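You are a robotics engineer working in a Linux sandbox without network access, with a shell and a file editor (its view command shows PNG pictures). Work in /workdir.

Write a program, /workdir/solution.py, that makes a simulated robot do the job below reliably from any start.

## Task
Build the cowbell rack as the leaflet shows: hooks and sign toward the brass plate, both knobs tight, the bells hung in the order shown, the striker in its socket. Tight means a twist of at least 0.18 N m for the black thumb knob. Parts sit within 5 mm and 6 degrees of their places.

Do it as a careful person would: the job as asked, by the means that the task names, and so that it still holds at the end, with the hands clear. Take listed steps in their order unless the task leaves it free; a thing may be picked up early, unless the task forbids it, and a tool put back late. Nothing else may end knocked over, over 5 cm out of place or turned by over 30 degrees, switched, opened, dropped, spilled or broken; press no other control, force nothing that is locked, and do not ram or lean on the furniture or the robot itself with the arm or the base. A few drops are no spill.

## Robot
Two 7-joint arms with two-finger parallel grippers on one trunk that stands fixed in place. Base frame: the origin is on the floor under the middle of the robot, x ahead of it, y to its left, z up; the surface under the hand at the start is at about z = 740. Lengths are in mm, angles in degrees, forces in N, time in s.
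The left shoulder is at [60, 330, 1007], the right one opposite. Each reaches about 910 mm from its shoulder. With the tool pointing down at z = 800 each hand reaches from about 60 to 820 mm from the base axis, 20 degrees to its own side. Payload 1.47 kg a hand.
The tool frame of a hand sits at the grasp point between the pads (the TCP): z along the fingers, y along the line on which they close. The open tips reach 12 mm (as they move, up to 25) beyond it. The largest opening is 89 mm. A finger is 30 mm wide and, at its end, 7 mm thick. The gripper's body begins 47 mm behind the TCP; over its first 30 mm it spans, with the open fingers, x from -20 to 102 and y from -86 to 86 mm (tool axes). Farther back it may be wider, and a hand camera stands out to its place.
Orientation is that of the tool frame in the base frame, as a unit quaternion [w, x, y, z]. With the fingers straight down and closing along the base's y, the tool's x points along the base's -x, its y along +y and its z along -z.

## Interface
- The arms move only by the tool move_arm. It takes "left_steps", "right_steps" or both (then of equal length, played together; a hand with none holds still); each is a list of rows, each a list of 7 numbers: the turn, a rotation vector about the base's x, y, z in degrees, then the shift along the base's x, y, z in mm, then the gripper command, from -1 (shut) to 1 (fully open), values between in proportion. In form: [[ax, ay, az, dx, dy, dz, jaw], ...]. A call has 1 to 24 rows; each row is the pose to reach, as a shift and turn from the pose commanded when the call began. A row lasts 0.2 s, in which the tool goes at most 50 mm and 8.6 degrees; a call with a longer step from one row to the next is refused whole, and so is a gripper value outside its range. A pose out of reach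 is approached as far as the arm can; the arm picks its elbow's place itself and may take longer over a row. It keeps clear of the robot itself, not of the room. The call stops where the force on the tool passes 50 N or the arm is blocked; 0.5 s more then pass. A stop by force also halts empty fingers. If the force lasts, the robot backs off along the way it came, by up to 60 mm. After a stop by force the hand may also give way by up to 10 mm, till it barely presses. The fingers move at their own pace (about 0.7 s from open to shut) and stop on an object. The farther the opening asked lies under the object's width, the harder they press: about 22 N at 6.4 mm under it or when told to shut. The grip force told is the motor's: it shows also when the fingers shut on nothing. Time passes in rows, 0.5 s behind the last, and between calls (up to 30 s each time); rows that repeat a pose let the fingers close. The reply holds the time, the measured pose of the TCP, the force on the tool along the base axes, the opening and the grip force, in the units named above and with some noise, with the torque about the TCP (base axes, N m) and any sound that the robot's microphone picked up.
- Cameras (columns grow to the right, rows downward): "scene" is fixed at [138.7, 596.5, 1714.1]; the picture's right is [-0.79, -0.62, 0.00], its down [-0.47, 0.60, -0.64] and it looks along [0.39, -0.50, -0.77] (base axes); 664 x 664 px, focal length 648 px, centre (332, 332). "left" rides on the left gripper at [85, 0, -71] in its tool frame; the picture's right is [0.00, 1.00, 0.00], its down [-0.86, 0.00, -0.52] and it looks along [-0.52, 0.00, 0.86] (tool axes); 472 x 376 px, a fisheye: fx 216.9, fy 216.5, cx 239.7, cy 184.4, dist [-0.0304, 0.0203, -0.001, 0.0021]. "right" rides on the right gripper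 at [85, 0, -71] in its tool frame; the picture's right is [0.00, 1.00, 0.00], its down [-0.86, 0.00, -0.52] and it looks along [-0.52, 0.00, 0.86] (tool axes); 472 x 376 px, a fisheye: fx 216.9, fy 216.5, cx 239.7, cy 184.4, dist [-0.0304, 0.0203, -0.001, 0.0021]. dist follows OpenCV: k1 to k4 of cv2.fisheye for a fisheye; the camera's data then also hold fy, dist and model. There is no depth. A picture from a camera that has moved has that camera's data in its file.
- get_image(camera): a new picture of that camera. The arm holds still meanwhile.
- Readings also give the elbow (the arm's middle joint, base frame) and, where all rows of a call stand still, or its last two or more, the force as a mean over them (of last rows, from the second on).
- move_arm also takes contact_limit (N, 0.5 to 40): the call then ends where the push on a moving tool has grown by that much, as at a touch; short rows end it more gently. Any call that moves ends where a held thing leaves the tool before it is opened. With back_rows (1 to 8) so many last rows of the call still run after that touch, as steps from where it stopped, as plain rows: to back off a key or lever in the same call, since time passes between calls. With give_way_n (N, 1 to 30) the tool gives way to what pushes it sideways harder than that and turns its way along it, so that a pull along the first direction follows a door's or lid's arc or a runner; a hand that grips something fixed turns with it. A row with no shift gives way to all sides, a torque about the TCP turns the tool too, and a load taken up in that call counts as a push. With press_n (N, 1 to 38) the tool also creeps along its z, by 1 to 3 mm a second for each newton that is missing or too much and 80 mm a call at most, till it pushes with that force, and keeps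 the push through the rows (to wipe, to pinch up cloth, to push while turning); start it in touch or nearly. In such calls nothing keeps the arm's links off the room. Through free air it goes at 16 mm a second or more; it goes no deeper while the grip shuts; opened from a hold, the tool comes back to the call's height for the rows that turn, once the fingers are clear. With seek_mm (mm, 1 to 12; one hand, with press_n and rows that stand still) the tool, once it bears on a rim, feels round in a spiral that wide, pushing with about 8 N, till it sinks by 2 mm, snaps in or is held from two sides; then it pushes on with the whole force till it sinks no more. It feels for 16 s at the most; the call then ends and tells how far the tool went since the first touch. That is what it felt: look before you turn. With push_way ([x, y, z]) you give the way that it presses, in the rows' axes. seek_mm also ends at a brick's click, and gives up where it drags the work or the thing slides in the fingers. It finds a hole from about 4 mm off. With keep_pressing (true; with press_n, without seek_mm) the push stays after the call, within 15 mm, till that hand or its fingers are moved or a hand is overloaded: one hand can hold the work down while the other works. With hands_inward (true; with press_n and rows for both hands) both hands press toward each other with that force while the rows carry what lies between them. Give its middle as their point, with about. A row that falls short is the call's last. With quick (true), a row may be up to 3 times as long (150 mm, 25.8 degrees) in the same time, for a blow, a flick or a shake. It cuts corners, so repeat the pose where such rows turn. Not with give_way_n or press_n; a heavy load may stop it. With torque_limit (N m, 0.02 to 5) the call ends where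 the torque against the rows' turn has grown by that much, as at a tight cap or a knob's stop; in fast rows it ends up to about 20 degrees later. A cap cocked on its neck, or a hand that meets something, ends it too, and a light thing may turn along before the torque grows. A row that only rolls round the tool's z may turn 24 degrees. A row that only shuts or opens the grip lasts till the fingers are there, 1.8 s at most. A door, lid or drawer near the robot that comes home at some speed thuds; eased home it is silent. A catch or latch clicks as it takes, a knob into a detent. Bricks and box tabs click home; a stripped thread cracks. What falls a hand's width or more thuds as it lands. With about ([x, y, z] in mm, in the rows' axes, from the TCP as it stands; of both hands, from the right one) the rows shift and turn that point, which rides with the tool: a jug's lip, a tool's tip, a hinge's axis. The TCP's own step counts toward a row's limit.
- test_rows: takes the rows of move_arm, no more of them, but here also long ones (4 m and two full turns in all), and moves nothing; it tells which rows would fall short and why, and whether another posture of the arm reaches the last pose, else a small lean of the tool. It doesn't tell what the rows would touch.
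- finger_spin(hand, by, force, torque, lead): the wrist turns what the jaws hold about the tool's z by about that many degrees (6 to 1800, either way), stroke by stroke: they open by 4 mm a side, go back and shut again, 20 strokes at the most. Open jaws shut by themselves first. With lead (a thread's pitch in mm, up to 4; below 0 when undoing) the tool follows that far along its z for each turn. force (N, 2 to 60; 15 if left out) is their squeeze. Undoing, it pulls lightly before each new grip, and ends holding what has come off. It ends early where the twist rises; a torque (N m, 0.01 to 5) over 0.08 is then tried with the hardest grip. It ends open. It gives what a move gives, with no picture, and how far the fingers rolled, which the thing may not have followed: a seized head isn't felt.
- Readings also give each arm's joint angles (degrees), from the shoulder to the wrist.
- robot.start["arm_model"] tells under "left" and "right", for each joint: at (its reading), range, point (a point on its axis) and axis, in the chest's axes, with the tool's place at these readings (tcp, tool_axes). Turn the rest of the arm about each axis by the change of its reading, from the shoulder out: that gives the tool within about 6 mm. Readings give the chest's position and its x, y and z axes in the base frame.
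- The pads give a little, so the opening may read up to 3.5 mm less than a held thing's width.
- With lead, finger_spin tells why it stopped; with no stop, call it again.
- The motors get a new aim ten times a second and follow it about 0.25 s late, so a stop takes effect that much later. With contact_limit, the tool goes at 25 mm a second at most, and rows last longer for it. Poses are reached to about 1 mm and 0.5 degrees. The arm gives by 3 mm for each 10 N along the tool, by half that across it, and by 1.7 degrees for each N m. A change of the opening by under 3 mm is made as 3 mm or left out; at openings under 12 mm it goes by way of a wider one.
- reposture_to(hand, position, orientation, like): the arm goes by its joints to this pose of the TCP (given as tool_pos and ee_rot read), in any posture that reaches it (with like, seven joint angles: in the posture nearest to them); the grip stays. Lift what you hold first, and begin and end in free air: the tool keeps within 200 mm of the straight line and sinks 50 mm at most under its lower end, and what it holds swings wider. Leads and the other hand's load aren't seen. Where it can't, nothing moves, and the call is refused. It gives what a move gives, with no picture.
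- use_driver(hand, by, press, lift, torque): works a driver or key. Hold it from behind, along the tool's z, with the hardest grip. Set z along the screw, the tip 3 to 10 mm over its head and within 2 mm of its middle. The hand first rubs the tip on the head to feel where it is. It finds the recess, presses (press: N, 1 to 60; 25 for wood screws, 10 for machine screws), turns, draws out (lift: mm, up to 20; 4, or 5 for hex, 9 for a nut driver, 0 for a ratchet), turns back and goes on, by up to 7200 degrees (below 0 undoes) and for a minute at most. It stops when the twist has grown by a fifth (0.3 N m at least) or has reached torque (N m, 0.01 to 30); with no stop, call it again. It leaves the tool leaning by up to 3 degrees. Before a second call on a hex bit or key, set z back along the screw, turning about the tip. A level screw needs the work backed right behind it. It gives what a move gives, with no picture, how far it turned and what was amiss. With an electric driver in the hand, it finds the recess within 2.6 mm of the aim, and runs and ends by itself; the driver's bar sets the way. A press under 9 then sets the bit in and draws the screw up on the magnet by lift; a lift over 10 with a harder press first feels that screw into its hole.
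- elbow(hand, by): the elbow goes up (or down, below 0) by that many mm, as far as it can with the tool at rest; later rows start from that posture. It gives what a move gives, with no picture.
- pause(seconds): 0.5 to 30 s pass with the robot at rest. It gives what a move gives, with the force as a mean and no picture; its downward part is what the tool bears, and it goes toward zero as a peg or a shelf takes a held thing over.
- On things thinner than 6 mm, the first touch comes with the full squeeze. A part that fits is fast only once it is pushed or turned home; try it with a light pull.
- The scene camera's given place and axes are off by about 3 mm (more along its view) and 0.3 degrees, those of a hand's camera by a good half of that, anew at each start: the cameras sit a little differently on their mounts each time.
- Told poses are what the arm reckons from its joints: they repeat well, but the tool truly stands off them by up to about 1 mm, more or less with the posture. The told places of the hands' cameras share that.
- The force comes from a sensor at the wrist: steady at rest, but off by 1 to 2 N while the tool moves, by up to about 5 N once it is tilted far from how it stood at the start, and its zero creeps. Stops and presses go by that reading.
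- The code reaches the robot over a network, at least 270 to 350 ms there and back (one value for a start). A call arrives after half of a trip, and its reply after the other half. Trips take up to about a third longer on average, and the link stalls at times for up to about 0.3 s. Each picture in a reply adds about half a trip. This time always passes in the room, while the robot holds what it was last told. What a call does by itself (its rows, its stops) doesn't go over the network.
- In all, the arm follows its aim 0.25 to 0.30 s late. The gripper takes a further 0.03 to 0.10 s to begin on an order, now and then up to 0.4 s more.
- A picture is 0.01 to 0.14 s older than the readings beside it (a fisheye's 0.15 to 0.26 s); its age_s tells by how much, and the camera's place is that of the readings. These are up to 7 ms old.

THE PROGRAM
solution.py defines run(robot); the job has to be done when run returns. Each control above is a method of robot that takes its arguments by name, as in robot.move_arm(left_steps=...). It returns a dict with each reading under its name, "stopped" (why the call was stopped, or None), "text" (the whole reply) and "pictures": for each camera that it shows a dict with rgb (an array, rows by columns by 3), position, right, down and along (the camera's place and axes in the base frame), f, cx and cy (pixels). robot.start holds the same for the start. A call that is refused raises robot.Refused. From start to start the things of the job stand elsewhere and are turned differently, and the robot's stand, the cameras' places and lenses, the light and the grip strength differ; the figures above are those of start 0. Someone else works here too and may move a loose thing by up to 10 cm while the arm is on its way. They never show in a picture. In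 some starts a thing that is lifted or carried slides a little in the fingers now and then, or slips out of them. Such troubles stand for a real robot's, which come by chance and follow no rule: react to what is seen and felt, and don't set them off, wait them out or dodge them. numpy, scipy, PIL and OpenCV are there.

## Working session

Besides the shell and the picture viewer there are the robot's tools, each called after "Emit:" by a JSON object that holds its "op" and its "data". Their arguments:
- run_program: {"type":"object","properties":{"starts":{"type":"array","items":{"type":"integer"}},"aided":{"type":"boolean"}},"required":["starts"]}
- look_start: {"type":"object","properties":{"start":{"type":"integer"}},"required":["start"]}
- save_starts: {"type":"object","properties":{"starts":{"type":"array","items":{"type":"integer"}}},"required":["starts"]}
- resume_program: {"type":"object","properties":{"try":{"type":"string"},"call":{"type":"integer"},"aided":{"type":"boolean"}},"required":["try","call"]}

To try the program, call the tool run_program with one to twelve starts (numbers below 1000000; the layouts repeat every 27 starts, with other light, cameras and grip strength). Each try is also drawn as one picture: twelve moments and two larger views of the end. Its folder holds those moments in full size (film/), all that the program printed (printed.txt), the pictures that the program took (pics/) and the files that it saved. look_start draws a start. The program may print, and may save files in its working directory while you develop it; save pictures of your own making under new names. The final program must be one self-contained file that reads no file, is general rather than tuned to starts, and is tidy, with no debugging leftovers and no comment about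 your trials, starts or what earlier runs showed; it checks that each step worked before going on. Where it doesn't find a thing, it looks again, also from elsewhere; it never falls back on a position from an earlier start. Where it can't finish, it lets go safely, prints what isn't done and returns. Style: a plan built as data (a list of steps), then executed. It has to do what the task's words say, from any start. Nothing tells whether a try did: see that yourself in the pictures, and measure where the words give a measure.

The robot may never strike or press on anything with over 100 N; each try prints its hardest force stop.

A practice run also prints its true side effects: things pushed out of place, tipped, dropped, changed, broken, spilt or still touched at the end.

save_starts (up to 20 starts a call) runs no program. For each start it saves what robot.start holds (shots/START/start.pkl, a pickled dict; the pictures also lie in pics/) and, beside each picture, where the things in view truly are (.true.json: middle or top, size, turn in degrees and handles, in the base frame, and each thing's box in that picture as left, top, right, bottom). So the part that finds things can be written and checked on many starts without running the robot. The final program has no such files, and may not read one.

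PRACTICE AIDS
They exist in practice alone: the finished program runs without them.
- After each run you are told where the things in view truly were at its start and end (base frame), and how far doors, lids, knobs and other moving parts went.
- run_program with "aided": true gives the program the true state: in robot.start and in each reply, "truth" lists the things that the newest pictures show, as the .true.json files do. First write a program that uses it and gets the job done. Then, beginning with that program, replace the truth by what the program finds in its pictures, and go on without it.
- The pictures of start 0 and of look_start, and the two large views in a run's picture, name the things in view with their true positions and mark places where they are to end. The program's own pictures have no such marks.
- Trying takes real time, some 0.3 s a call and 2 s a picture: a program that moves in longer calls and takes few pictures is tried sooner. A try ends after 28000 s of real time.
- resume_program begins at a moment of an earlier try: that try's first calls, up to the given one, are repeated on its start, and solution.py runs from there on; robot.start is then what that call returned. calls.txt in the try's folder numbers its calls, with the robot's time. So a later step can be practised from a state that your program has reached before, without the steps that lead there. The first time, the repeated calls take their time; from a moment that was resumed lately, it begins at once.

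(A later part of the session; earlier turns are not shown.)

```bash
cd /workdir && wc -l src/*
```

```text
   25 src/00_head.py
   73 src/10_geometry.py
  248 src/20_shapes.py
  131 src/30_robot.py
  235 src/40_vision.py
  125 src/45_search.py
  250 src/50_planning.py
   69 src/55_sliding.py
   96 src/60_arms.py
  397 src/70_job.py
   40 src/80_plan.py
   12 src/90_run.py
 1701 total
```

```bash
cd /workdir && cat src/00_head.py src/10_geometry.py src/20_shapes.py src/30_robot.py
```

```text
"""Builds the cowbell rack.

Every part has a solid model. The hand cameras find the parts by colour and measure them by their edges; a planner
picks the hand, the grasp and the way; PLAN, near the end of the file, lists the steps. Lengths are in mm, angles
in degrees, and a pose is a 4 x 4 matrix.
"""
from contextlib import suppress
from dataclasses import dataclass, replace
from functools import cached_property, lru_cache
from itertools import product

import cv2
import numpy as np
from scipy.sparse.csgraph import dijkstra
from scipy.spatial import ConvexHull
from scipy.spatial.transform import Rotation

TABLE = 740.0
UP = np.array([0.0, 0.0, 1.0])
HANDS = ('left', 'right')
SIDE = {'left': 1, 'right': -1}


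class Trouble(Exception):
    """A step went wrong; it may work when tried again."""
# ---------------------------------------------------------------------------------------------------- geometry

def turn(vector):
    """Rotation matrix of a rotation vector, or of many."""
    return Rotation.from_rotvec(np.array(vector, float), degrees=True).as_matrix()


def turn_of(matrix):
    """Rotation vector of a rotation matrix or a pose, or of many."""
    return Rotation.from_matrix(matrix[..., :3, :3]).as_rotvec(degrees=True)


def pose(at=(0, 0, 0), axes=np.eye(3)):
    at = np.asarray(at, float)
    result = np.zeros(np.broadcast_shapes(at.shape[:-1], axes.shape[:-2]) + (4, 4))
    result[..., :3, :3], result[..., :3, 3], result[..., 3, 3] = axes, at, 1
    return result


def standing(x, y, z, yaw=0.0):
    return pose((x, y, z), turn((0, 0, yaw)))


def inverse(frame):
    return pose(-frame[:3, :3].T @ frame[:3, 3], frame[:3, :3].T)


def carry(frame, points):
    """Points given in a frame, in the frame's parent."""
    return np.asarray(points, float) @ frame[:3, :3].T + frame[:3, 3]


def shifted(frame, by):
    return pose(frame[..., :3, 3] + by, frame[..., :3, :3])


def length(vectors, axis=-1):
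    return np.linalg.norm(vectors, axis=axis)


def unit(vectors):
    return np.asarray(vectors, float) / np.maximum(length(vectors), 1e-9)[..., None]


def dot(a, b):
    return np.sum(a * b, -1)


def angle_between(a, b):
    return np.degrees(np.arctan2(length(np.cross(a, b)), dot(a, b)))


def swing(a, b):
    """The least rotation that takes one direction to another, as a rotation vector."""
    return unit(np.cross(a, b)) * angle_between(a, b)[..., None]


def bearing(vectors):
    return np.degrees(np.arctan2(vectors[..., 1], vectors[..., 0]))


def wrap(angle):
    return (angle + 180) % 360 - 180


def gap(a, b):
    """Distance and angle between two poses."""
    return length(a[:3, 3] - b[:3, 3]), length(turn_of(a[:3, :3] @ b[:3, :3].T))


def inside(bounds, points):
    """How far the points lie inside a rectangle, given by its least and its greatest x and y."""
    return np.minimum(points[..., :2] - bounds[0], bounds[1] - points[..., :2]).min(-1)
# ---------------------------------------------------------------------------------------------------- solid models

def ring(half_x, half_y, z, at=(0, 0), bevel=0.0):
    """A level rectangle, with cut corners if bevelled."""
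    a, b = half_x, half_y
    corners = [(a, b - bevel), (a - bevel, b), (bevel - a, b), (-a, b - bevel)] if bevel else [(a, b), (-a, b)]
    corners += [(-x, -y) for x, y in corners]
    return np.array([(at[0] + x, at[1] + y, z) for x, y in corners], float)


def circle(centre, radius, axis=UP, sides=16):
    axis = unit(axis)
    across = unit(np.cross((0, 1, 0) if abs(axis[2]) > 0.9 else UP, axis))
    angles = np.arange(sides)[:, None] * 2 * np.pi / sides
    return centre + radius * (np.cos(angles) * across + np.sin(angles) * np.cross(axis, across))


def box(colour, half_x, half_y, low, high, at=(0, 0)):
    return colour, ring(half_x, half_y, low, at), ring(half_x, half_y, high, at)


def rod(colour, a, b, radius, end_radius=None, sides=16):
    axis = np.subtract(b, a)
    return colour, circle(a, radius, axis, sides), circle(b, end_radius or radius, axis, sides)


def spindle(colour, *profile):
    """Solids turned about z, from (z, radius) pairs."""
    return [rod(colour, (0, 0, low), (0, 0, high), a, b, 20) for (low, a), (high, b) in zip(profile, profile[1:])]


class Shape:
    """Convex solids, each a colour and two rings that it is spanned between, and outlines drawn on their tops.

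    The first solid is the main one; its middle is the core.
    """

    def __init__(self, solids, marks=(), front=None):
        self.solids, self.marks, self.front = solids, marks, front
        self.corners = np.vstack([np.vstack(rings) for _, *rings in solids])
        self.middle = (self.corners.min(0) + self.corners.max(0)) / 2
        self.radius = length(self.corners - self.middle).max()
        self.core = np.vstack(solids[0][1:]).mean(0)
        self.faces = []
        for _, low, high in solids:
            next_low, next_high = np.roll(low, -1, 0), np.roll(high, -1, 0)
            normals = unit(np.vstack([np.cross(next_high - low, high - next_low),
                                      np.cross(low, next_low).sum(0), np.cross(high, next_high).sum(0)]))
            spots = np.vstack([(low + next_high) / 2, low[0], high[0]])
            normals *= np.sign(dot(normals, spots - (low + high).mean(0) / 2))[:, None]
            self.faces.append(np.c_[normals, dot(normals, spots)])
        self.planes = np.vstack(self.faces)
        self.first_plane = np.cumsum([0] + [len(faces) for faces in self.faces[:-1]])

    def distance(self, points):
        """About how far the points lie outside."""
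        heights = points @ self.planes[:, :3].T - self.planes[:, 3]
        return np.maximum.reduceat(heights, self.first_plane, 1).min(1)

    def hides(self, eye, points, margin=0.0):
        """Which points the shape, grown by the margin, hides from the eye; all in its own frame."""
        rays, hidden = points - eye, np.zeros(len(points), bool)
        nearest = np.clip(rays @ (self.middle - eye) / dot(rays, rays), 0, 1)[:, None] * rays + eye
        close = length(nearest - self.middle) < self.radius + 2 * abs(margin)
        rate = rays[close] @ self.planes[:, :3].T
        crossing = (self.planes[:, 3] + margin - self.planes[:, :3] @ eye) / np.where(rate == 0, 1e-12, rate)
        enter = np.maximum.reduceat(np.where(rate < 0, crossing, 0), self.first_plane, 1)
        leave = np.minimum.reduceat(np.where(rate >= 0, crossing, 1), self.first_plane, 1)
        hidden[close] = np.any(np.maximum(enter, 0) < np.minimum(leave, 1), 1)
        return hidden

    @cached_property
    def parts(self):
        """For each of its colours, the shape of the solids that show it."""
        return {colour: Shape([solid for solid in self.solids if colour in (solid[0], self.front)])
                for colour in {self.front, *(solid[0] for solid in self.solids)} - {None}}

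    @cached_property
    def boxes(self):
        """The frames and half sizes of boxes round the solids."""
        frames, halves = [], []
        for (_, *rings), faces in zip(self.solids, self.faces):
            z = faces[-1, :3]
            y = unit(np.cross(z, (1, 0, 0) if abs(z[0]) < 0.9 else UP))
            axes = np.c_[np.cross(y, z), y, z]
            corners = np.vstack(rings) @ axes
            frames.append(pose(axes @ (corners.max(0) + corners.min(0)) / 2, axes))
            halves.append(np.ptp(corners, axis=0) / 2)
        return np.array(frames), np.array(halves)

    @cached_property
    def edges(self):
        """Points along the edges: place, step to the next, the normals on both sides, and if it is a crease."""
        lines = []
        for (_, low, high), faces in zip(self.solids, self.faces):
            normals = faces[:, :3]
            for i in range(len(low)):
                lines += [(low[i - 1], low[i], normals[:-2][i - 1], normals[-2]),
                          (high[i - 1], high[i], normals[:-2][i - 1], normals[-1]),
                          (low[i], high[i], normals[:-2][i - 1], normals[i])]
        creased = [a @ b < 0.68 for _, _, a, b in lines]
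        for outline in self.marks:
            lines += [(a, b, UP, UP) for a, b in zip(outline, np.roll(outline, -1, 0))]
            creased += [True] * len(outline)
        start, end, first, second = (np.array(column) for column in zip(*lines))
        counts = np.ceil(length(end - start) / np.clip(self.radius / 30, 2, 5)).astype(int)
        line = np.repeat(np.arange(len(lines)), counts)
        steps = ((end - start) / counts[:, None])[line]
        places = start[line] + steps * np.concatenate([np.arange(n) + 0.5 for n in counts])[:, None]
        return places, steps, first[line], second[line], np.array(creased)[line]

    @cached_property
    def skin(self):
        """Points spread over the surface, in no order: place, normal and the colour's layer."""
        random, samples = np.random.default_rng(0), []
        hulls = [ConvexHull(np.vstack(rings)) for _, *rings in self.solids]
        for (colour, *_), hull in zip(self.solids, hulls):
            a, b, c = triangles = hull.points[hull.simplices.T]
            areas = length(np.cross(b - a, c - a))
            count = int(10 + (200 + 2 * self.radius) * hull.area / sum(other.area for other in hulls)) if colour else 0
            chosen = np.searchsorted(np.cumsum(areas) / areas.sum(), (np.arange(count) + 0.5) / count)
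            places = np.einsum('nk,knj->nj', random.dirichlet((2, 2, 2), count), triangles[:, chosen])
            for place, normal in zip(places, hull.equations[chosen, :3]):
                samples.append((place, normal, self.front if self.front and normal[1] < -0.9 else colour))
        places, normals, colours = (np.array(column) for column in zip(*samples))
        outer = random.permutation(np.flatnonzero(self.distance(places + 0.3 * normals) > 0))
        return places[outer], normals[outer], np.array([LAYER[colour] for colour in colours[outer]])


@dataclass(eq=False)
class Pinch:
    """A place where a part can be held: its middle, the axis that the jaws close on, and the width there."""
    centre: tuple
    axis: int
    width: float
    cost: float = 0.0
    taper: float = 0.0

    @property
    def opening(self):
        return round(self.width + 18)


@dataclass(eq=False)
class Kind:
    """A kind of thing that looks the same `folds` times round its z.

    It stands upright or lies on a side named in `downs`, and may be put down in the first `stands` of these ways.
    """
    shape: Shape
    folds: int = 1
    downs: tuple = ()
    pinches: tuple = ()
    stands: int = 1

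    @cached_property
    def twins(self):
        return pose(axes=turn(np.outer(np.arange(self.folds), UP) * 360 / self.folds))

    @cached_property
    def rests(self):
        """Its poses on a level surface at z = 0, with its core over the origin; upright first."""
        rests = []
        for down in ((0, 0, -1), *self.downs):
            axes = turn((180, 0, 0) if down[2] == 1 else swing(unit(down), -UP))
            x, y, _ = axes @ self.shape.core
            rests.append(pose((-x, -y, -(self.shape.corners @ axes[2]).min()), axes))
        return rests

    def twin_near(self, frame, other):
        """Of the poses that look like this one, the one that is turned most like the other."""
        if self.folds == ROUND:
            return pose(frame[:3, 3], turn(swing(other[:3, 2], frame[:3, 2])) @ other[:3, :3])
        twins = frame @ self.twins
        return twins[np.argmax(np.einsum('nij,ij->n', twins[:, :3, :3], other[:3, :3]))]


PLATE, SOCKET_TOP, POST_HEIGHT, BEAM_HEIGHT, SLOT_TOP = 20.0, 50.0, 150.0, 18.0, 27.0
PLATE_BOUNDS = np.array([(-195, -62), (195, 62)])
POST_X, POST_Y = 168.0, 22.3
STRIKER_AT = (173.1, -43.8)
HOOKS_X, HOOK_TIP_Y, HOOK_Z = (-111.0, -37.0, 37.0, 111.0), -54.5, 9.0
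ROUND = 24


def base_kind():
    sockets = [(x, POST_Y) for x in (-POST_X, POST_X)]
    solids = [box('slate', 195, 62, 0, 19.2), box('yellow', 45, 8, 19.2, 20.4, (0, -52)),
              rod('black', (*STRIKER_AT, 19.2), (*STRIKER_AT, 48), 11)]
    solids += [box('black', 15.3, 15.3, 19.2, SOCKET_TOP, at) for at in sockets]
    return Kind(Shape(solids, [ring(13.1, 13.1, SOCKET_TOP, at) for at in sockets] + [circle((*STRIKER_AT, 48), 8.2)]))


def beam_kind():
    solids = [box('wood', 190, 14, 0, BEAM_HEIGHT), box('wood', 76.1, 12, BEAM_HEIGHT, SLOT_TOP)]
    for x in HOOKS_X:
        solids += [rod('yellow', (x, -14, HOOK_Z), (x, -23.2, HOOK_Z), 5, sides=10),
                   rod('yellow', (x, -23.2, HOOK_Z), (x, HOOK_TIP_Y, HOOK_Z), 2.5, sides=10),
                   rod('yellow', (x, HOOK_TIP_Y, HOOK_Z), (x, HOOK_TIP_Y, 16), 2.5, sides=10)]
    marks = [ring(71.2, 7.5, SLOT_TOP)] + [circle((x, 0, BEAM_HEIGHT), 3.7, sides=10) for x in (-POST_X, POST_X)]
    return Kind(Shape(solids, marks), 1, ((0, 1, 0), (0, 0, 1)), (Pinch((0, 0, 10), 1, 28),))


def bell_kind(colour, mouth, shoulder, top):
    """A cowbell, from the half sizes of its mouth and its shoulder and the height of its loop."""
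    body = top - 27.5
    solids = [(colour, ring(*mouth, 0, bevel=5.1), ring(*shoulder, body, bevel=4.1))]
    for side in (-1, 1):
        roof = [np.array([(x, -5, z), (x, 5, z), (x, 5, z - 2.2), (x, -5, z - 2.2)])
                for x, z in ((side * 13.3, top - 7.8), (0, top))]
        solids += [box(colour, 1.1, 5, body, top - 8.8, (side * 12.2, 0)), (colour, *roof)]
    slopes = np.subtract(mouth, shoulder) / body
    pinches = [Pinch((0, 0, top - 15), 0, 26.6)]
    pinches += [Pinch((0, 0, body - 16), axis, 2 * mouth[axis], 80, 2 * slopes[axis] * body) for axis in (0, 1)]
    return Kind(Shape(solids), 2, ((0, 1, slopes[1]), (1, 0, slopes[0])), pinches)


def leaflet_kind():
    slope = pose((0, -96, 8), turn((-30, 0, 0)))
    board = ('paper', *(carry(slope, ring(210, 1.5, z, (0, 1.5))) for z in (0, 297)))
    return Kind(Shape([board, box('paper', 210, 96, 0, 3)]))


POST = Kind(Shape([box('wood', 11, 11, 0, POST_HEIGHT), rod(None, (0, 0, POST_HEIGHT), (0, 0, 177), 3, sides=10)]),
            4, ((1, 0, 0),), (Pinch((0, 0, 128), 1, 22), Pinch((0, 0, 95), 1, 22, 20)))
KNOB = Kind(Shape(spindle('black', (0, 14), (16, 14), (22, 7.8))),
            ROUND, ((1, 0, 0), (0, 0, 1)), (Pinch((0, 0, 9), 1, 28),), 3)
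KINDS = {
    'leaflet': leaflet_kind(),
    'base': base_kind(),
    'holder': Kind(Shape([box('wood', 90, 30, 0, 12), rod('wood', (0, 0, 12), (0, 0, 38), 10),
                          *(box('wood', 16.8, 16.8, 12, 38, (x, 0)) for x in (-60, 60))]), 2),
    'beam': beam_kind(),
    'first post': POST,
    'second post': POST,
    'striker': Kind(Shape([rod('wood', (0, 0, 0), (0, 0, 84), 6, sides=12),
                           *spindle('red', (84, 8), (89, 11.5), (101, 11.5), (106, 7))]),
                    ROUND, ((1, 0, -0.06),), (Pinch((0, 0, 95), 1, 23), Pinch((0, 0, 62), 1, 12, 40))),
    'sign': Kind(Shape([box('wood', 70, 6, 0, 50)], front='white'), 1, ((1, 0, 0), (-1, 0, 0), (0, 1, 0), (0, -1, 0)),
                 (Pinch((0, 0, 34), 1, 12), *(Pinch((x, 0, 34), 1, 12, 30) for x in (-30, 30)),
                  *(Pinch((x, 0, 25), 2, 50, 40) for x in (-30, 30))), 3),
    'red bell': bell_kind('red', (31, 21.2), (22.6, 14), 83),
    'yellow bell': bell_kind('yellow', (27.7, 19), (20.2, 12.5), 76.6),
    'green bell': bell_kind('green', (24.3, 16.5), (17.6, 10.8), 70.8),
    'white bell': bell_kind('white', (21.5, 14.7), (16, 9.8), 65.7),
    'first knob': KNOB,
    'second knob': KNOB,
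}
# ---------------------------------------------------------------------------------------------------- robot model

UPPER_ARM, FOREARM, FOREARM_BEND, WRIST_BACK, WRIST_OFFSET = 297.7, 351.2, 12.75, 247.0, 76.0
STRETCH, MOST_ROLL, MOST_LEAN, FULL_OPENING = 636.0, 150.0, 61.0, 88.9
CAMERA = pose((85, 0, -70.5), np.array([[0, -0.856, -0.517], [1, 0, 0], [0, -0.517, 0.856]]))


def shoulder(hand):
    return np.array([60.0, 330.0 * SIDE[hand], 1007.0])


def fingertip(opening):
    """How far the fingers reach beyond the TCP."""
    return 25 - 13 * (opening / FULL_OPENING) ** 2


def tool_axes(yaw, lean=(0, 0, 0)):
    """The fingers down and the camera's side toward the yaw, then leaned by a level rotation vector."""
    return turn(lean) @ turn(np.multiply.outer(yaw, UP)) @ np.diag([1.0, -1.0, -1.0])


def stance_of(hand, tool):
    """A pose of the tool as x, y, z, yaw and lean; the yaw counts on from where the wrist is untwisted."""
    lean = swing(-UP, tool[:3, 2])
    wound = bearing(tool[:3, 3] - shoulder(hand)) + Postures(hand, tool[None]).roll[0]
    return np.r_[tool[:3, 3], wound + wrap(bearing(turn(-lean) @ tool[:3, 0]) - wound), lean[:2]]


def tools_at(stances):
    return pose(stances[..., :3], tool_axes(stances[..., 3], stances[..., [4, 5, 5]] * (1, 1, 0)))


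def backed(tools, by):
    """Poses of the tool, drawn back along the fingers."""
    return shifted(tools, -tools[..., :3, 2] * np.asarray(by)[..., None])


@lru_cache(maxsize=None)
def gripper(opening, shut=None):
    """The hand's shape in the tool's frame; with `shut`, all that its fingers sweep in closing to that width."""
    inner, outer, tip = (shut or opening) / 2, opening / 2, fingertip(shut or opening)
    spans = [((-24, 28), (-52, 52), (-78, -45)), ((-39, 39), (-52, 52), (-180, -78)),
             ((-59, -39), (-18, 18), (-124, -76)), ((70, 110), (-17, 17), (-102, -60)), ((39, 70), (-8, 8), (-128, -92))]
    for side in (-1, 1):
        spans += [((-15.5, 15.5), (side * inner, side * (outer + 12)), (tip - 40, tip)),
                  ((-15, 15), (side * inner, side * (outer + 30)), (tip - 54, tip - 40)),
                  ((-15, 15), (side * inner, side * min(87, outer + 52)), (-82, tip - 54))]
    return Shape([box('black', np.ptp(x) / 2, np.ptp(y) / 2, *z, (np.mean(x), np.mean(y))) for x, y, z in spans])


@lru_cache(maxsize=None)
def fingers(opening):
    """The fingers' shape as their own camera sees them."""
    solids, inner, tip = [], opening / 2, fingertip(opening)
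    for side in (-1, 1):
        solids += [box('black', 15, 5.5, tip - 42, tip, (0, side * (inner + 5))),
                   ('black', ring(15, 11, tip - 34, (0, side * (inner + 11))),
                    ring(16, 32, tip - 64, (0, side * (inner + 28))))]
    return Shape(solids)


class Postures:
    """How an arm stands, with its elbow up, at many poses of its tool."""

    def __init__(self, hand, tools):
        self.tools, x, z = tools, tools[:, :3, 0], tools[:, :3, 2]
        back = tools[:, :3, 3] - WRIST_BACK * z - shoulder(hand)
        forearm = unit(unit(back * (1, 1, 0)) - 0.2 * UP)
        for _ in range(4):
            self.outward = unit(forearm - dot(forearm, z)[:, None] * z)
            wrist = back - WRIST_OFFSET * self.outward
            span, level = length(wrist), unit(wrist * (1, 1, 0))
            bend = np.arccos(np.clip((span ** 2 + FOREARM ** 2 - UPPER_ARM ** 2) / (2 * span * FOREARM), -1, 1))
            slope = (np.arcsin(wrist[:, 2] / span) - bend)[:, None]
            forearm = level * np.cos(slope - np.radians(FOREARM_BEND)) + UP * np.sin(slope - np.radians(FOREARM_BEND))
        self.wrist, self.along = wrist + shoulder(hand), level * np.cos(slope) + UP * np.sin(slope)
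        self.roll = np.degrees(np.arctan2(dot(np.cross(x, self.outward), z), dot(x, self.outward)))
        self.span, self.lean, self.pitch = span, angle_between(z, -UP), angle_between(forearm, z)
        self.nearness = length(wrist[:, :2])

    def slack(self):
        """How far each posture is inside the arm's limits, in mm or degrees; below zero outside."""
        return np.min([STRETCH - self.span, self.nearness - 130, self.tools[:, 0, 3] - 240,
                       MOST_ROLL - abs(self.roll), self.pitch - 14, MOST_LEAN - self.lean], 0)

    def strain(self):
        """What the postures cost: an upright tool and an arm that is neither stretched nor twisted are best."""
        return (self.lean + 0.015 * self.lean ** 2 + 0.1 * abs(self.roll)
                + 0.7 * (self.span - 590).clip(0) + 4 * (30 - self.pitch).clip(0))

    def boxes(self, shape, held=None):
        """The boxes of the wrist, the forearm, the hand's shape and a held thing's boxes, in the base frame."""
        z, across = self.tools[:, :3, 2], unit(np.cross(UP, self.along))
        wrist = pose(self.wrist + 38 * self.outward + 12 * z,
                     np.stack([self.outward, np.cross(z, self.outward), z], -1))
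        forearm = pose(self.wrist - self.along * 160, np.stack([self.along, across, np.cross(self.along, across)], -1))
        frames, halves = (np.concatenate(both) for both in zip(shape.boxes, held)) if held else shape.boxes
        return (np.concatenate([wrist[:, None], forearm[:, None], self.tools[:, None] @ frames], 1),
                np.vstack([(80, 62, 56), (200, 70, 50), halves]))


def clearance(moving, fixed, enough=25.0):
    """For each of many sets of boxes, about how far it is from the fixed boxes; `enough` at most."""
    (frames, halves), (others, other_halves) = moving, fixed
    centres = frames[:, :, :3, 3].reshape(-1, 3)
    reach = np.tile(length(halves), len(frames)) + enough
    result = np.full(len(frames), float(enough))
    pairs = [np.flatnonzero(np.all(abs((centres - other[:3, 3]) @ other[:3, :3]) - half < reach[:, None], 1))
             for other, half in zip(others, other_halves)]
    i, j = np.concatenate(pairs), np.repeat(np.arange(len(others)), [len(p) for p in pairs])
    a, b, first, second = halves[i % len(halves)], other_halves[j], frames.reshape(-1, 4, 4)[i, :3], others[j, :3]
    axes = first[:, :, :3].transpose(0, 2, 1) @ second[:, :, :3]
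    apart = np.einsum('nij,ni->nj', first[:, :, :3], second[:, :, 3] - first[:, :, 3])
    spread = abs(axes)
    room = np.maximum((abs(apart) - a - np.einsum('nij,nj->ni', spread, b)).max(1),
                      (abs(np.einsum('nij,ni->nj', axes, apart)) - b - np.einsum('nij,ni->nj', spread, a)).max(1))
    i, a, b, axes, apart, spread, room = (values[room < enough] for values in (i, a, b, axes, apart, spread, room))
    p, q = [1, 2, 0], [2, 0, 1]
    crossed = (abs(apart[:, q, None] * axes[:, p] - apart[:, p, None] * axes[:, q])
               - a[:, p, None] * spread[:, q] - a[:, q, None] * spread[:, p]
               - b[:, None, p] * spread[:, :, q] - b[:, None, q] * spread[:, :, p])
    sines = np.sqrt(np.maximum(1 - axes ** 2, 1e-9))
    crossed = np.where(sines > 0.05, crossed / sines, -np.inf).max((1, 2), initial=-np.inf)
    np.minimum.at(result, i // len(halves), np.maximum(room, crossed))
    return result


def boxes_of(placed):
    """The boxes of several (shape, pose) pairs."""
    return (np.concatenate([frame @ shape.boxes[0] for shape, frame in placed]),
            np.concatenate([shape.boxes[1] for shape, _ in placed]))
```

```bash
cd /workdir && cat src/40_vision.py src/45_search.py
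```

```text
# ---------------------------------------------------------------------------------------------------- vision

# Colours against the table's: the means and spreads of log(red / green), log(blue / green) and log(brightness).
COLOURS = {
    'table': [((0, 0, 0), (0.05, 0.045, 0.14)), ((0.04, -0.05, -0.25), (0.06, 0.06, 0.3))],
    'slate': [((0.15, 0.21, -0.13), (0.05, 0.05, 0.13)), ((0.17, 0.17, -0.3), (0.09, 0.08, 0.33))],
    'black': [((0.09, 0.1, -1.4), (0.12, 0.12, 0.45)), ((0.14, 0.1, -0.75), (0.1, 0.09, 0.22))],
    'white': [((0.13, 0.11, 0.5), (0.06, 0.055, 0.17)), ((0.23, 0.03, 0.27), (0.055, 0.06, 0.2))],
    'wood': [((0.56, -0.6, -0.66), (0.09, 0.17, 0.38)), ((0.45, -0.36, -0.2), (0.07, 0.09, 0.27)),
             ((0.36, -0.16, 0.12), (0.06, 0.09, 0.36))],
    'yellow': [((0.5, -2, -0.6), (0.1, 0.4, 0.25)), ((0.4, -0.95, -0.05), (0.08, 0.35, 0.27)),
               ((0.3, -0.36, 0.4), (0.07, 0.14, 0.2))],
    'red': [((2, -0.3, -1.3), (0.35, 0.25, 0.3)), ((1.1, 0, -0.45), (0.35, 0.16, 0.4))],
    'green': [((-1.35, -0.54, -1.1), (0.42, 0.16, 0.33)), ((-0.5, -0.22, -0.3), (0.22, 0.14, 0.4))],
}
LAYER = {colour: layer for layer, colour in enumerate([*COLOURS, 'paper'])}
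ALIKE = np.float32([[1 if seen == sought or (seen, sought) == ('white', 'paper')
                     else 0.95 if sought == 'paper' and seen != 'table'
                     else 0.6 * ({seen, sought} in ({'slate', 'black'}, {'wood', 'yellow'}))
                     for sought in LAYER] for seen in COLOURS])
CONTRAST = np.array([[0.33, 0.34, 0.33], [0.8, -0.8, 0], [0.35, 0.35, -0.7]], np.float32)

# How far a fit may shift (mm) and turn (degrees) a thing, along and about the axes of its anchor.
RESTING = (5, 5, 0.03, 0.03, 0.03, 5)
LEVEL = (2, 2, 0.8, 0.3, 0.3, 0.6)
SEATED = (1, 1, 1, 1, 1, 2)
LOOSE = (5, 5, 5, 8, 8, 8)
PINCHED = (4, 0.25, 4, 0.25, 6, 0.25)


def twist(values):
    return pose(values[..., :3], turn(values[..., 3:6]))


@dataclass(eq=False)
class Guess:
    """Where a thing is thought to be, and how far off that may be; the anchor is level at its middle if not given."""
    name: str
    frame: np.ndarray
    freedom: tuple = RESTING
    anchor: np.ndarray = None

    def __post_init__(self):
        self.shape = KINDS[self.name].shape
        if self.anchor is None:
            self.anchor = pose(carry(self.frame, self.shape.middle))

    def moved(self, values):
        return self.anchor @ twist(values) @ inverse(self.anchor) @ self.frame


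class Mount:
    """How a camera truly sits against its told place, and how well that is known."""

    def __init__(self):
        self.error, self.table_colour = np.zeros(6), np.array([-0.25, -0.15, 4.8])
        self.forget()

    def forget(self):
        self.information = np.diag(1 / np.array([2, 2, 2, 0.25, 0.25, 0.25]) ** 2)


class View:
    """A hand camera's picture. `screens` are the robot's own parts in it, as (shape, pose, margin)."""

    def __init__(self, picture, mount, screens):
        self.lens, self.mount, self.screens = picture, mount, screens
        left, _, right = np.linalg.svd(np.array([picture[key] for key in ('right', 'down', 'along')], float).T)
        self.told = pose(picture['position'], left @ right)
        rgb = np.asarray(picture['rgb'], np.float32)
        self.image = cv2.GaussianBlur(rgb @ CONTRAST.T, (0, 0), 0.6)
        rows, columns = np.indices(rgb.shape[:2])
        x, y = (columns + 0.5 - picture['cx']) / picture['f'], (rows + 0.5 - picture['cy']) / picture['fy']
        angles = np.interp(np.hypot(x, y), self.spread(np.linspace(0, 1.5, 80)), np.linspace(0, 1.5, 80))
        self.rays = np.dstack([unit(np.dstack([x, y])) * np.sin(angles)[..., None], np.cos(angles)])[1::3, 1::3]
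        self.valid = (np.hypot(x, y) < 1.05) & (rows > 2) & (y < 0.555)
        self.clear = self.valid & ~self.covered(screens)
        self.colours = self.classify(np.log(cv2.GaussianBlur(rgb, (0, 0), 0.8) + 10))

    @property
    def frame(self):
        return self.told @ twist(self.mount.error)

    def spread(self, angles):
        return angles * np.polyval([*self.lens['dist'][::-1], 1], angles ** 2)

    def project(self, points, frame):
        local = (points - frame[:3, 3]) @ frame[:3, :3]
        aside = np.maximum(np.hypot(local[..., 0], local[..., 1]), 1e-9)
        scale = self.spread(np.minimum(np.arctan2(aside, local[..., 2]), 1.5)) / aside
        focus, centre = (self.lens['f'], self.lens['fy']), (self.lens['cx'] - 0.5, self.lens['cy'] - 0.5)
        return local[..., :2] * scale[..., None] * focus + centre

    @staticmethod
    def pick(image, pixels, *layers):
        """The image's values at the pixels."""
        column, row = np.moveaxis(np.rint(pixels).astype(int), -1, 0)
        return image[(row.clip(0, image.shape[0] - 1), column.clip(0, image.shape[1] - 1), *layers)]

    def covered(self, screens):
        """Which pixels show one of the shapes."""
        frame = self.frame
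        return self.enlarged(hidden(frame[:3, 3], carry(frame, 3000 * self.rays.reshape(-1, 3)), screens))

    def enlarged(self, values):
        """Values for the rays, which go through every third pixel, as values for all pixels."""
        image = values.reshape(self.rays.shape[:2]).repeat(3, 0).repeat(3, 1)
        return np.pad(image, (0, 2), 'edge')[:self.valid.shape[0], :self.valid.shape[1]]

    def table_spots(self):
        """Where the rays meet the table's plane."""
        rays, eye = self.rays @ self.frame[:3, :3].T, self.frame[:3, 3]
        return eye + rays * (eye[2] - TABLE) / np.maximum(-rays[..., 2:], 1e-3)

    def classify(self, logs):
        """At each pixel, how likely each colour is."""
        tones = np.dstack([logs[..., 0] - logs[..., 1], logs[..., 2] - logs[..., 1], logs.mean(2)])
        spots, samples = self.table_spots(), tones[1::3, 1::3]
        bare = (self.clear[1::3, 1::3] & (abs(spots[..., 0] - 700) < 400) & (abs(spots[..., 1]) < 700)
                & np.all(abs(samples - self.mount.table_colour) < (0.2, 0.3, 1.2), 2) & (samples[..., 0] < -0.08))
        if bare.sum() > 400:
            self.mount.table_colour = np.median(samples[bare], 0)
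        tones = (tones - self.mount.table_colour).astype(np.float32)
        likely = np.dstack([sum(np.exp(-0.5 * np.sum(((tones - mean) / spread) ** 2, 2)) / np.prod(spread)
                                for mean, spread in np.float32(blobs)) for blobs in COLOURS.values()])
        return likely @ ALIKE / (likely.sum(2, keepdims=True) + 0.3)

    def evidence(self, things, table):
        """At each pixel, how much speaks for or against a thing of each colour, besides the known things."""
        unexplained = np.ones(self.clear.shape, np.float32)
        for colour, layer in LAYER.items():
            parts = [(KINDS[name].shape.parts.get(colour), frame, 20 if colour == 'paper' else 3)
                     for name, frame in things.items()]
            unexplained -= self.colours[..., layer] * self.covered([part for part in parts if part[0]])
        telling = self.enlarged(np.where(inside(table, self.table_spots()) > 0, 1, 0.25))
        gains = self.colours * (1 + telling[..., None]) - 1 - self.colours[..., [LAYER['table']]]
        return np.float32(gains * (unexplained.clip(0) * self.clear)[..., None])

    def shows(self, points, frame, screens):
        """The pixels of the points, and which of them can be seen."""
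        pixels = self.project(points, frame)
        seen = self.pick(self.valid, pixels)
        seen[seen] = ~hidden(frame[:3, 3], points[seen], [*self.screens, *screens])
        return pixels, seen

    def edges(self, shape, place, frame, screens, reach):
        """A shape's edge points that show, and the picture's edges near them.

        Gives the points, how a point's shift moves it across its edge in the picture, the offsets and strengths
        of the picture's edges, and each point's weight.
        """
        points, steps, first, second, creased = shape.edges
        rays = carry(inverse(place), frame[:3, 3]) - points
        first, second = dot(rays, first) > 0, dot(rays, second) > 0
        index = np.flatnonzero((first != second) | (creased & first & second))
        pixels, seen = self.shows(carry(place, points[index]), frame, [(shape, place, -0.15), *screens])
        points, steps, pixels = carry(place, points[index[seen]]), steps[index[seen]], pixels[seen]
        if len(points) < 8:
            return None
        slopes = np.stack([self.project(points + 0.1 * axis, frame) - pixels for axis in np.eye(3)], 2) * 10
        along = np.einsum('nij,nj->ni', slopes, steps @ place[:3, :3].T)
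        across = unit(along)[:, ::-1] * (1, -1)
        offsets = np.arange(-reach - 1.5, reach + 1.6, 0.5)
        lines = pixels[:, None] + offsets[:, None] * across[:, None]
        profile = sum(cv2.remap(self.image, np.float32(lines + side * unit(along)[:, None]), None, cv2.INTER_CUBIC,
                                borderMode=cv2.BORDER_REPLICATE) for side in (-1.3, 0, 1.3)) / 3
        change = length(profile[:, 4:] - profile[:, :-4])
        before, here, after = change[:, :-2], change[:, 1:-1], change[:, 2:]
        peak = (here > before) & (here >= after)
        offsets = offsets[3:-3] + peak * 0.25 * (before - after) / np.minimum(before - 2 * here + after, -1e-6)
        contrast = (here / np.sqrt(np.maximum(profile[:, 3:-3, 0] + 30, 20)) / 1.6) ** 3
        strength = peak * contrast / (contrast + 1)
        best = np.argsort(-strength, 1)[:, :4]
        return (points, np.einsum('ni,nij->nj', across, slopes), np.take_along_axis(offsets, best, 1),
                np.take_along_axis(strength, best, 1), np.minimum(length(along) / 3, 1.5))


def hidden(eye, points, screens):
    result = np.zeros(len(points), bool)
    for shape, frame, margin in screens:
        back = inverse(frame)
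        result |= shape.hides(carry(back, eye), carry(back, points), margin)
    return result


def screens_of(things):
    return [(KINDS[name].shape, frame, -0.1) for name, frame in things.items()]


def without(things, *names):
    return {name: frame for name, frame in things.items() if name not in names}


def fit(views, guesses, things, calibrate=False, reach=6):
    """The poses at which the guessed things' edges best meet those in the views; the other things may hide them."""
    mounts = list(dict.fromkeys(view.mount for view in views))
    first_mount = 6 * len(guesses)
    first_view = first_mount + 6 * len(mounts)
    freedom = np.concatenate([guess.freedom for guess in guesses] + [np.full(6 * len(mounts), 1e-3)]
                             + [np.full(3 * len(views), 0.35)])
    prior, values = np.diag(1 / freedom ** 2), np.zeros(len(freedom))
    slots = {mount: first_mount + 6 * i + np.arange(6) for i, mount in enumerate(mounts)}
    for mount in mounts if calibrate else ():
        prior[np.ix_(slots[mount], slots[mount])] = mount.information

    def rates(points, slopes, frame):
        local = slopes @ frame[:3, :3]
        return np.c_[local, np.radians(np.cross(carry(inverse(frame), points), local))]

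    for span, wide, narrow in ((reach, reach / 2, 1.8), (4, 1.5, 1), (3, 1, 0.7), (2, 0.6, 0.5))[2 * (reach < 4):]:
        now = {**things, **{guess.name: guess.moved(values[6 * i:]) for i, guess in enumerate(guesses)}}
        blocks = []
        for (v, view), (i, guess) in product(enumerate(views), enumerate(guesses)):
            own = first_view + 3 * v + np.arange(3)
            frame = view.told @ twist(view.mount.error + values[slots[view.mount]]) @ pose(values[own])
            found = view.edges(guess.shape, now[guess.name], frame, screens_of(without(now, guess.name)), span)
            if found:
                points, slopes, *rest = found
                camera = -rates(points, slopes, frame)
                blocks.append((np.r_[6 * i + np.arange(6), slots[view.mount], own],
                               np.c_[rates(points, slopes, guess.anchor), camera, camera[:, :3]], *rest))
        step = np.zeros(len(values))
        for scatter in np.linspace(wide, narrow, 5):
            information, pull = prior.copy(), -prior @ values
            for columns, rate, offsets, strength, weight in blocks:
                belief = strength * np.exp(-0.5 * ((offsets - (rate @ step[columns])[:, None]) / scatter) ** 2)
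                belief *= weight[:, None] / (belief.sum(1, keepdims=True) + 0.25) / (4 * scatter ** 2)
                information[np.ix_(columns, columns)] += (rate.T * belief.sum(1)) @ rate
                pull[columns] += rate.T @ dot(belief, offsets)
            step = np.linalg.solve(information, pull)
        values += step
    for mount in mounts if calibrate else ():
        mount.error = mount.error + values[slots[mount]]
        mount.information = np.linalg.inv(np.linalg.inv(information)[np.ix_(slots[mount], slots[mount])])
    return [guess.moved(values[6 * i:]) for i, guess in enumerate(guesses)]
SURE, LIKELY = 0.59, 0.45
RANDOM = np.vstack([np.zeros(6), np.random.default_rng(0).normal(size=(1500, 6))])


def agreement(views, name, frame, things):
    """How well the views bear out a thing at this pose, from 0 to 1."""
    shape, screens = KINDS[name].shape, screens_of(without(things, name))
    places, normals, layers = shape.skin
    colour, edge, shown = np.zeros(2), np.zeros(2), 0.0
    for view in views:
        eye = view.frame
        facing = dot(unit(carry(inverse(frame), eye[:3, 3]) - places), normals).clip(0)
        pixels, seen = view.shows(carry(frame, places), eye, [(shape, frame, -0.15), *screens])
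        nearness = min(1.0, 300 / length(eye[:3, 3] - carry(frame, shape.middle))) ** 2
        colour += nearness * np.array([facing * seen @ view.pick(view.colours, pixels, layers), facing @ seen])
        shown += nearness * (facing @ seen) / facing.sum()
        found = view.edges(shape, frame, eye, screens, 2)
        if found:
            offsets, strength, weight = found[2:]
            edge += weight @ (strength * np.exp(-offsets ** 2)).max(1), weight.sum()
    return np.sqrt(colour[0] / (colour[1] + 2) * edge[0] / (edge[1] + 2)) * min(shown / 0.1, 1)


def ranked(views, evidence, shape, frames, count=None):
    """Poses of a shape, those first that the colours in the views speak for most at so many of its points."""
    places, normals, layers = (values[:count] for values in shape.skin)
    scores = np.zeros(len(frames))
    for batch in np.array_split(np.arange(len(frames)), len(frames) * len(places) // 50000 + 1):
        axes = frames[batch, :3, :3].transpose(0, 2, 1)
        points, outward = places @ axes + frames[batch, None, :3, 3], normals @ axes
        for view, gains in zip(views, evidence):
            facing = 0.2 + np.einsum('npi,npi->np', unit(view.frame[:3, 3] - points), outward).clip(0)
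            scores[batch] += dot(facing, view.pick(gains, view.project(points, view.frame), layers))
    return frames[np.argsort(-scores)]


def likeliest(views, evidence, shape, frames):
    """Of many poses of a shape, the three best that are not alike."""
    for count, keep in ((12, len(frames) // 20 + 1000), (60, 300), (None, 100)):
        frames = ranked(views, evidence, shape, frames, count)[:keep]
    chosen, corners = [], np.c_[shape.corners, np.ones(len(shape.corners))]
    while len(frames) and len(chosen) < 3:
        chosen.append(frames[0])
        frames = frames[length((frames - frames[0]) @ corners.T, 1).max(1) > 8 + shape.radius / 10]
    return chosen


def best_fit(views, guesses, things, reach=5):
    """Of several guesses at one thing, the fitted pose that agrees best with the views, and how well it does."""
    frames = [fit(views, [guess], things, reach=reach + (reach > 3) * guess.shape.radius // 40)[0] for guess in guesses]
    scores = [agreement(views, guesses[0].name, frame, things) for frame in frames]
    return frames[np.argmax(scores)], max(scores)


def track(views, guess, things, table):
    """Measures a thing that is at or near its guessed pose; only clear evidence moves it far from there."""
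    others = without(things, guess.name)
    still, drawn = best_fit(views, [guess], others, 3), best_fit(views, [guess], others)
    frame, score = drawn if drawn[1] > still[1] + 0.03 else still
    if score < SURE + 0.15:
        near = guess.moved(RANDOM * [2 * free * (free > 1) for free in guess.freedom])
        frames = likeliest(views, [view.evidence(others, table) for view in views], guess.shape, near)
        moved = best_fit(views, [replace(guess, frame=frame) for frame in frames], others)
        frame, score = moved if moved[1] > max(score + 0.08, SURE - 0.05) else (frame, score)
    return KINDS[guess.name].twin_near(frame, guess.frame), score


def sunk(name, frame, things):
    """The share of a thing at this pose that would be inside the others."""
    points = carry(frame, KINDS[name].shape.skin[0])
    return sum(np.mean(KINDS[other].shape.distance(carry(inverse(at), points)) < -1) for other, at in things.items())


def search(views, name, things, table):
    """Looks for a thing all over the table and the base, on one side after another."""
    kind, others, best = KINDS[name], without(things, name), (None, -1.0)
    shape, evidence = kind.shape, [view.evidence(others, table) for view in views]
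    spacing = np.clip(shape.radius / 16, 4, 12)
    cells = grid(table, spacing)
    if 'base' in others:
        cells[:, 2] += PLATE * (inside(PLATE_BOUNDS, carry(inverse(others['base']), cells)) > 0)
    if 'leaflet' in others:
        cells = cells[inside(((-215, -100), (215, 300)), carry(inverse(others['leaflet']), cells)) < 0]
    for rest in kind.rests:
        points = cells + carry(rest, shape.core)
        gains = sum(view.pick(gains, view.project(points, view.frame))[:, np.unique(shape.skin[2])].max(1)
                    for view, gains in zip(views, evidence))
        spots = cells[np.argsort(-gains)[:900]]
        low, high = (-135, -45) if name == 'leaflet' else (0, 360 / kind.folds if rest is kind.rests[0] else 360)
        yaws = np.arange(low, high, 115 * spacing / shape.radius)
        frames = pose(spots[:, None], turn(np.outer(yaws, UP))).reshape(-1, 4, 4) @ rest
        guesses = [Guess(name, frame) for frame in likeliest(views, evidence, shape, frames)]
        if name != 'leaflet':
            guesses.append(Guess(name, guesses[0].moved(np.r_[0, 0, 0, 0, 0, 180])))
        for spread in (1, 0.5):
            nudges = RANDOM[:80] * spread * spacing * np.array([1, 1, 0, 0, 0, 60 / shape.radius])
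            guesses = [Guess(name, ranked(views, evidence, shape, guess.moved(nudges))[0]) for guess in guesses]
        guesses = [guess for guess in guesses if sunk(name, guess.frame, others) < 0.2] or guesses[:1]
        frame, score = best_fit(views, guesses, others)
        score *= np.clip(1.5 - 5 * sunk(name, frame, others), 0.1, 1)
        if score > best[1] + 0.03:
            best = frame, score
        if score > SURE + 0.1:
            break
    return best


def grid(bounds, spacing):
    """Points in a rectangle at the table's height."""
    x, y = np.meshgrid(*(np.arange(low, high, spacing) for low, high in np.transpose(bounds)))
    return np.c_[x.ravel(), y.ravel(), np.full(x.size, TABLE)]


def table_bounds(views):
    """The least and the greatest x and y at which the views show the table."""
    cells = grid(((240, -900), (1200, 900)), 5)
    found, sought = np.zeros((2, len(cells)))
    for view in views:
        pixels = view.project(cells, view.frame)
        seen = view.pick(view.clear, pixels) & (length(cells - view.frame[:3, 3]) < 750)
        found, sought = found + seen * view.pick(view.colours, pixels, LAYER['table']), sought + seen
    bare = cells[found > 0.6 * sought, :2]
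    if len(bare) < 5000:
        raise Trouble('the table is not in sight')
    return np.percentile(bare, (0.5, 99.5), 0) + [[-3], [3]]
```

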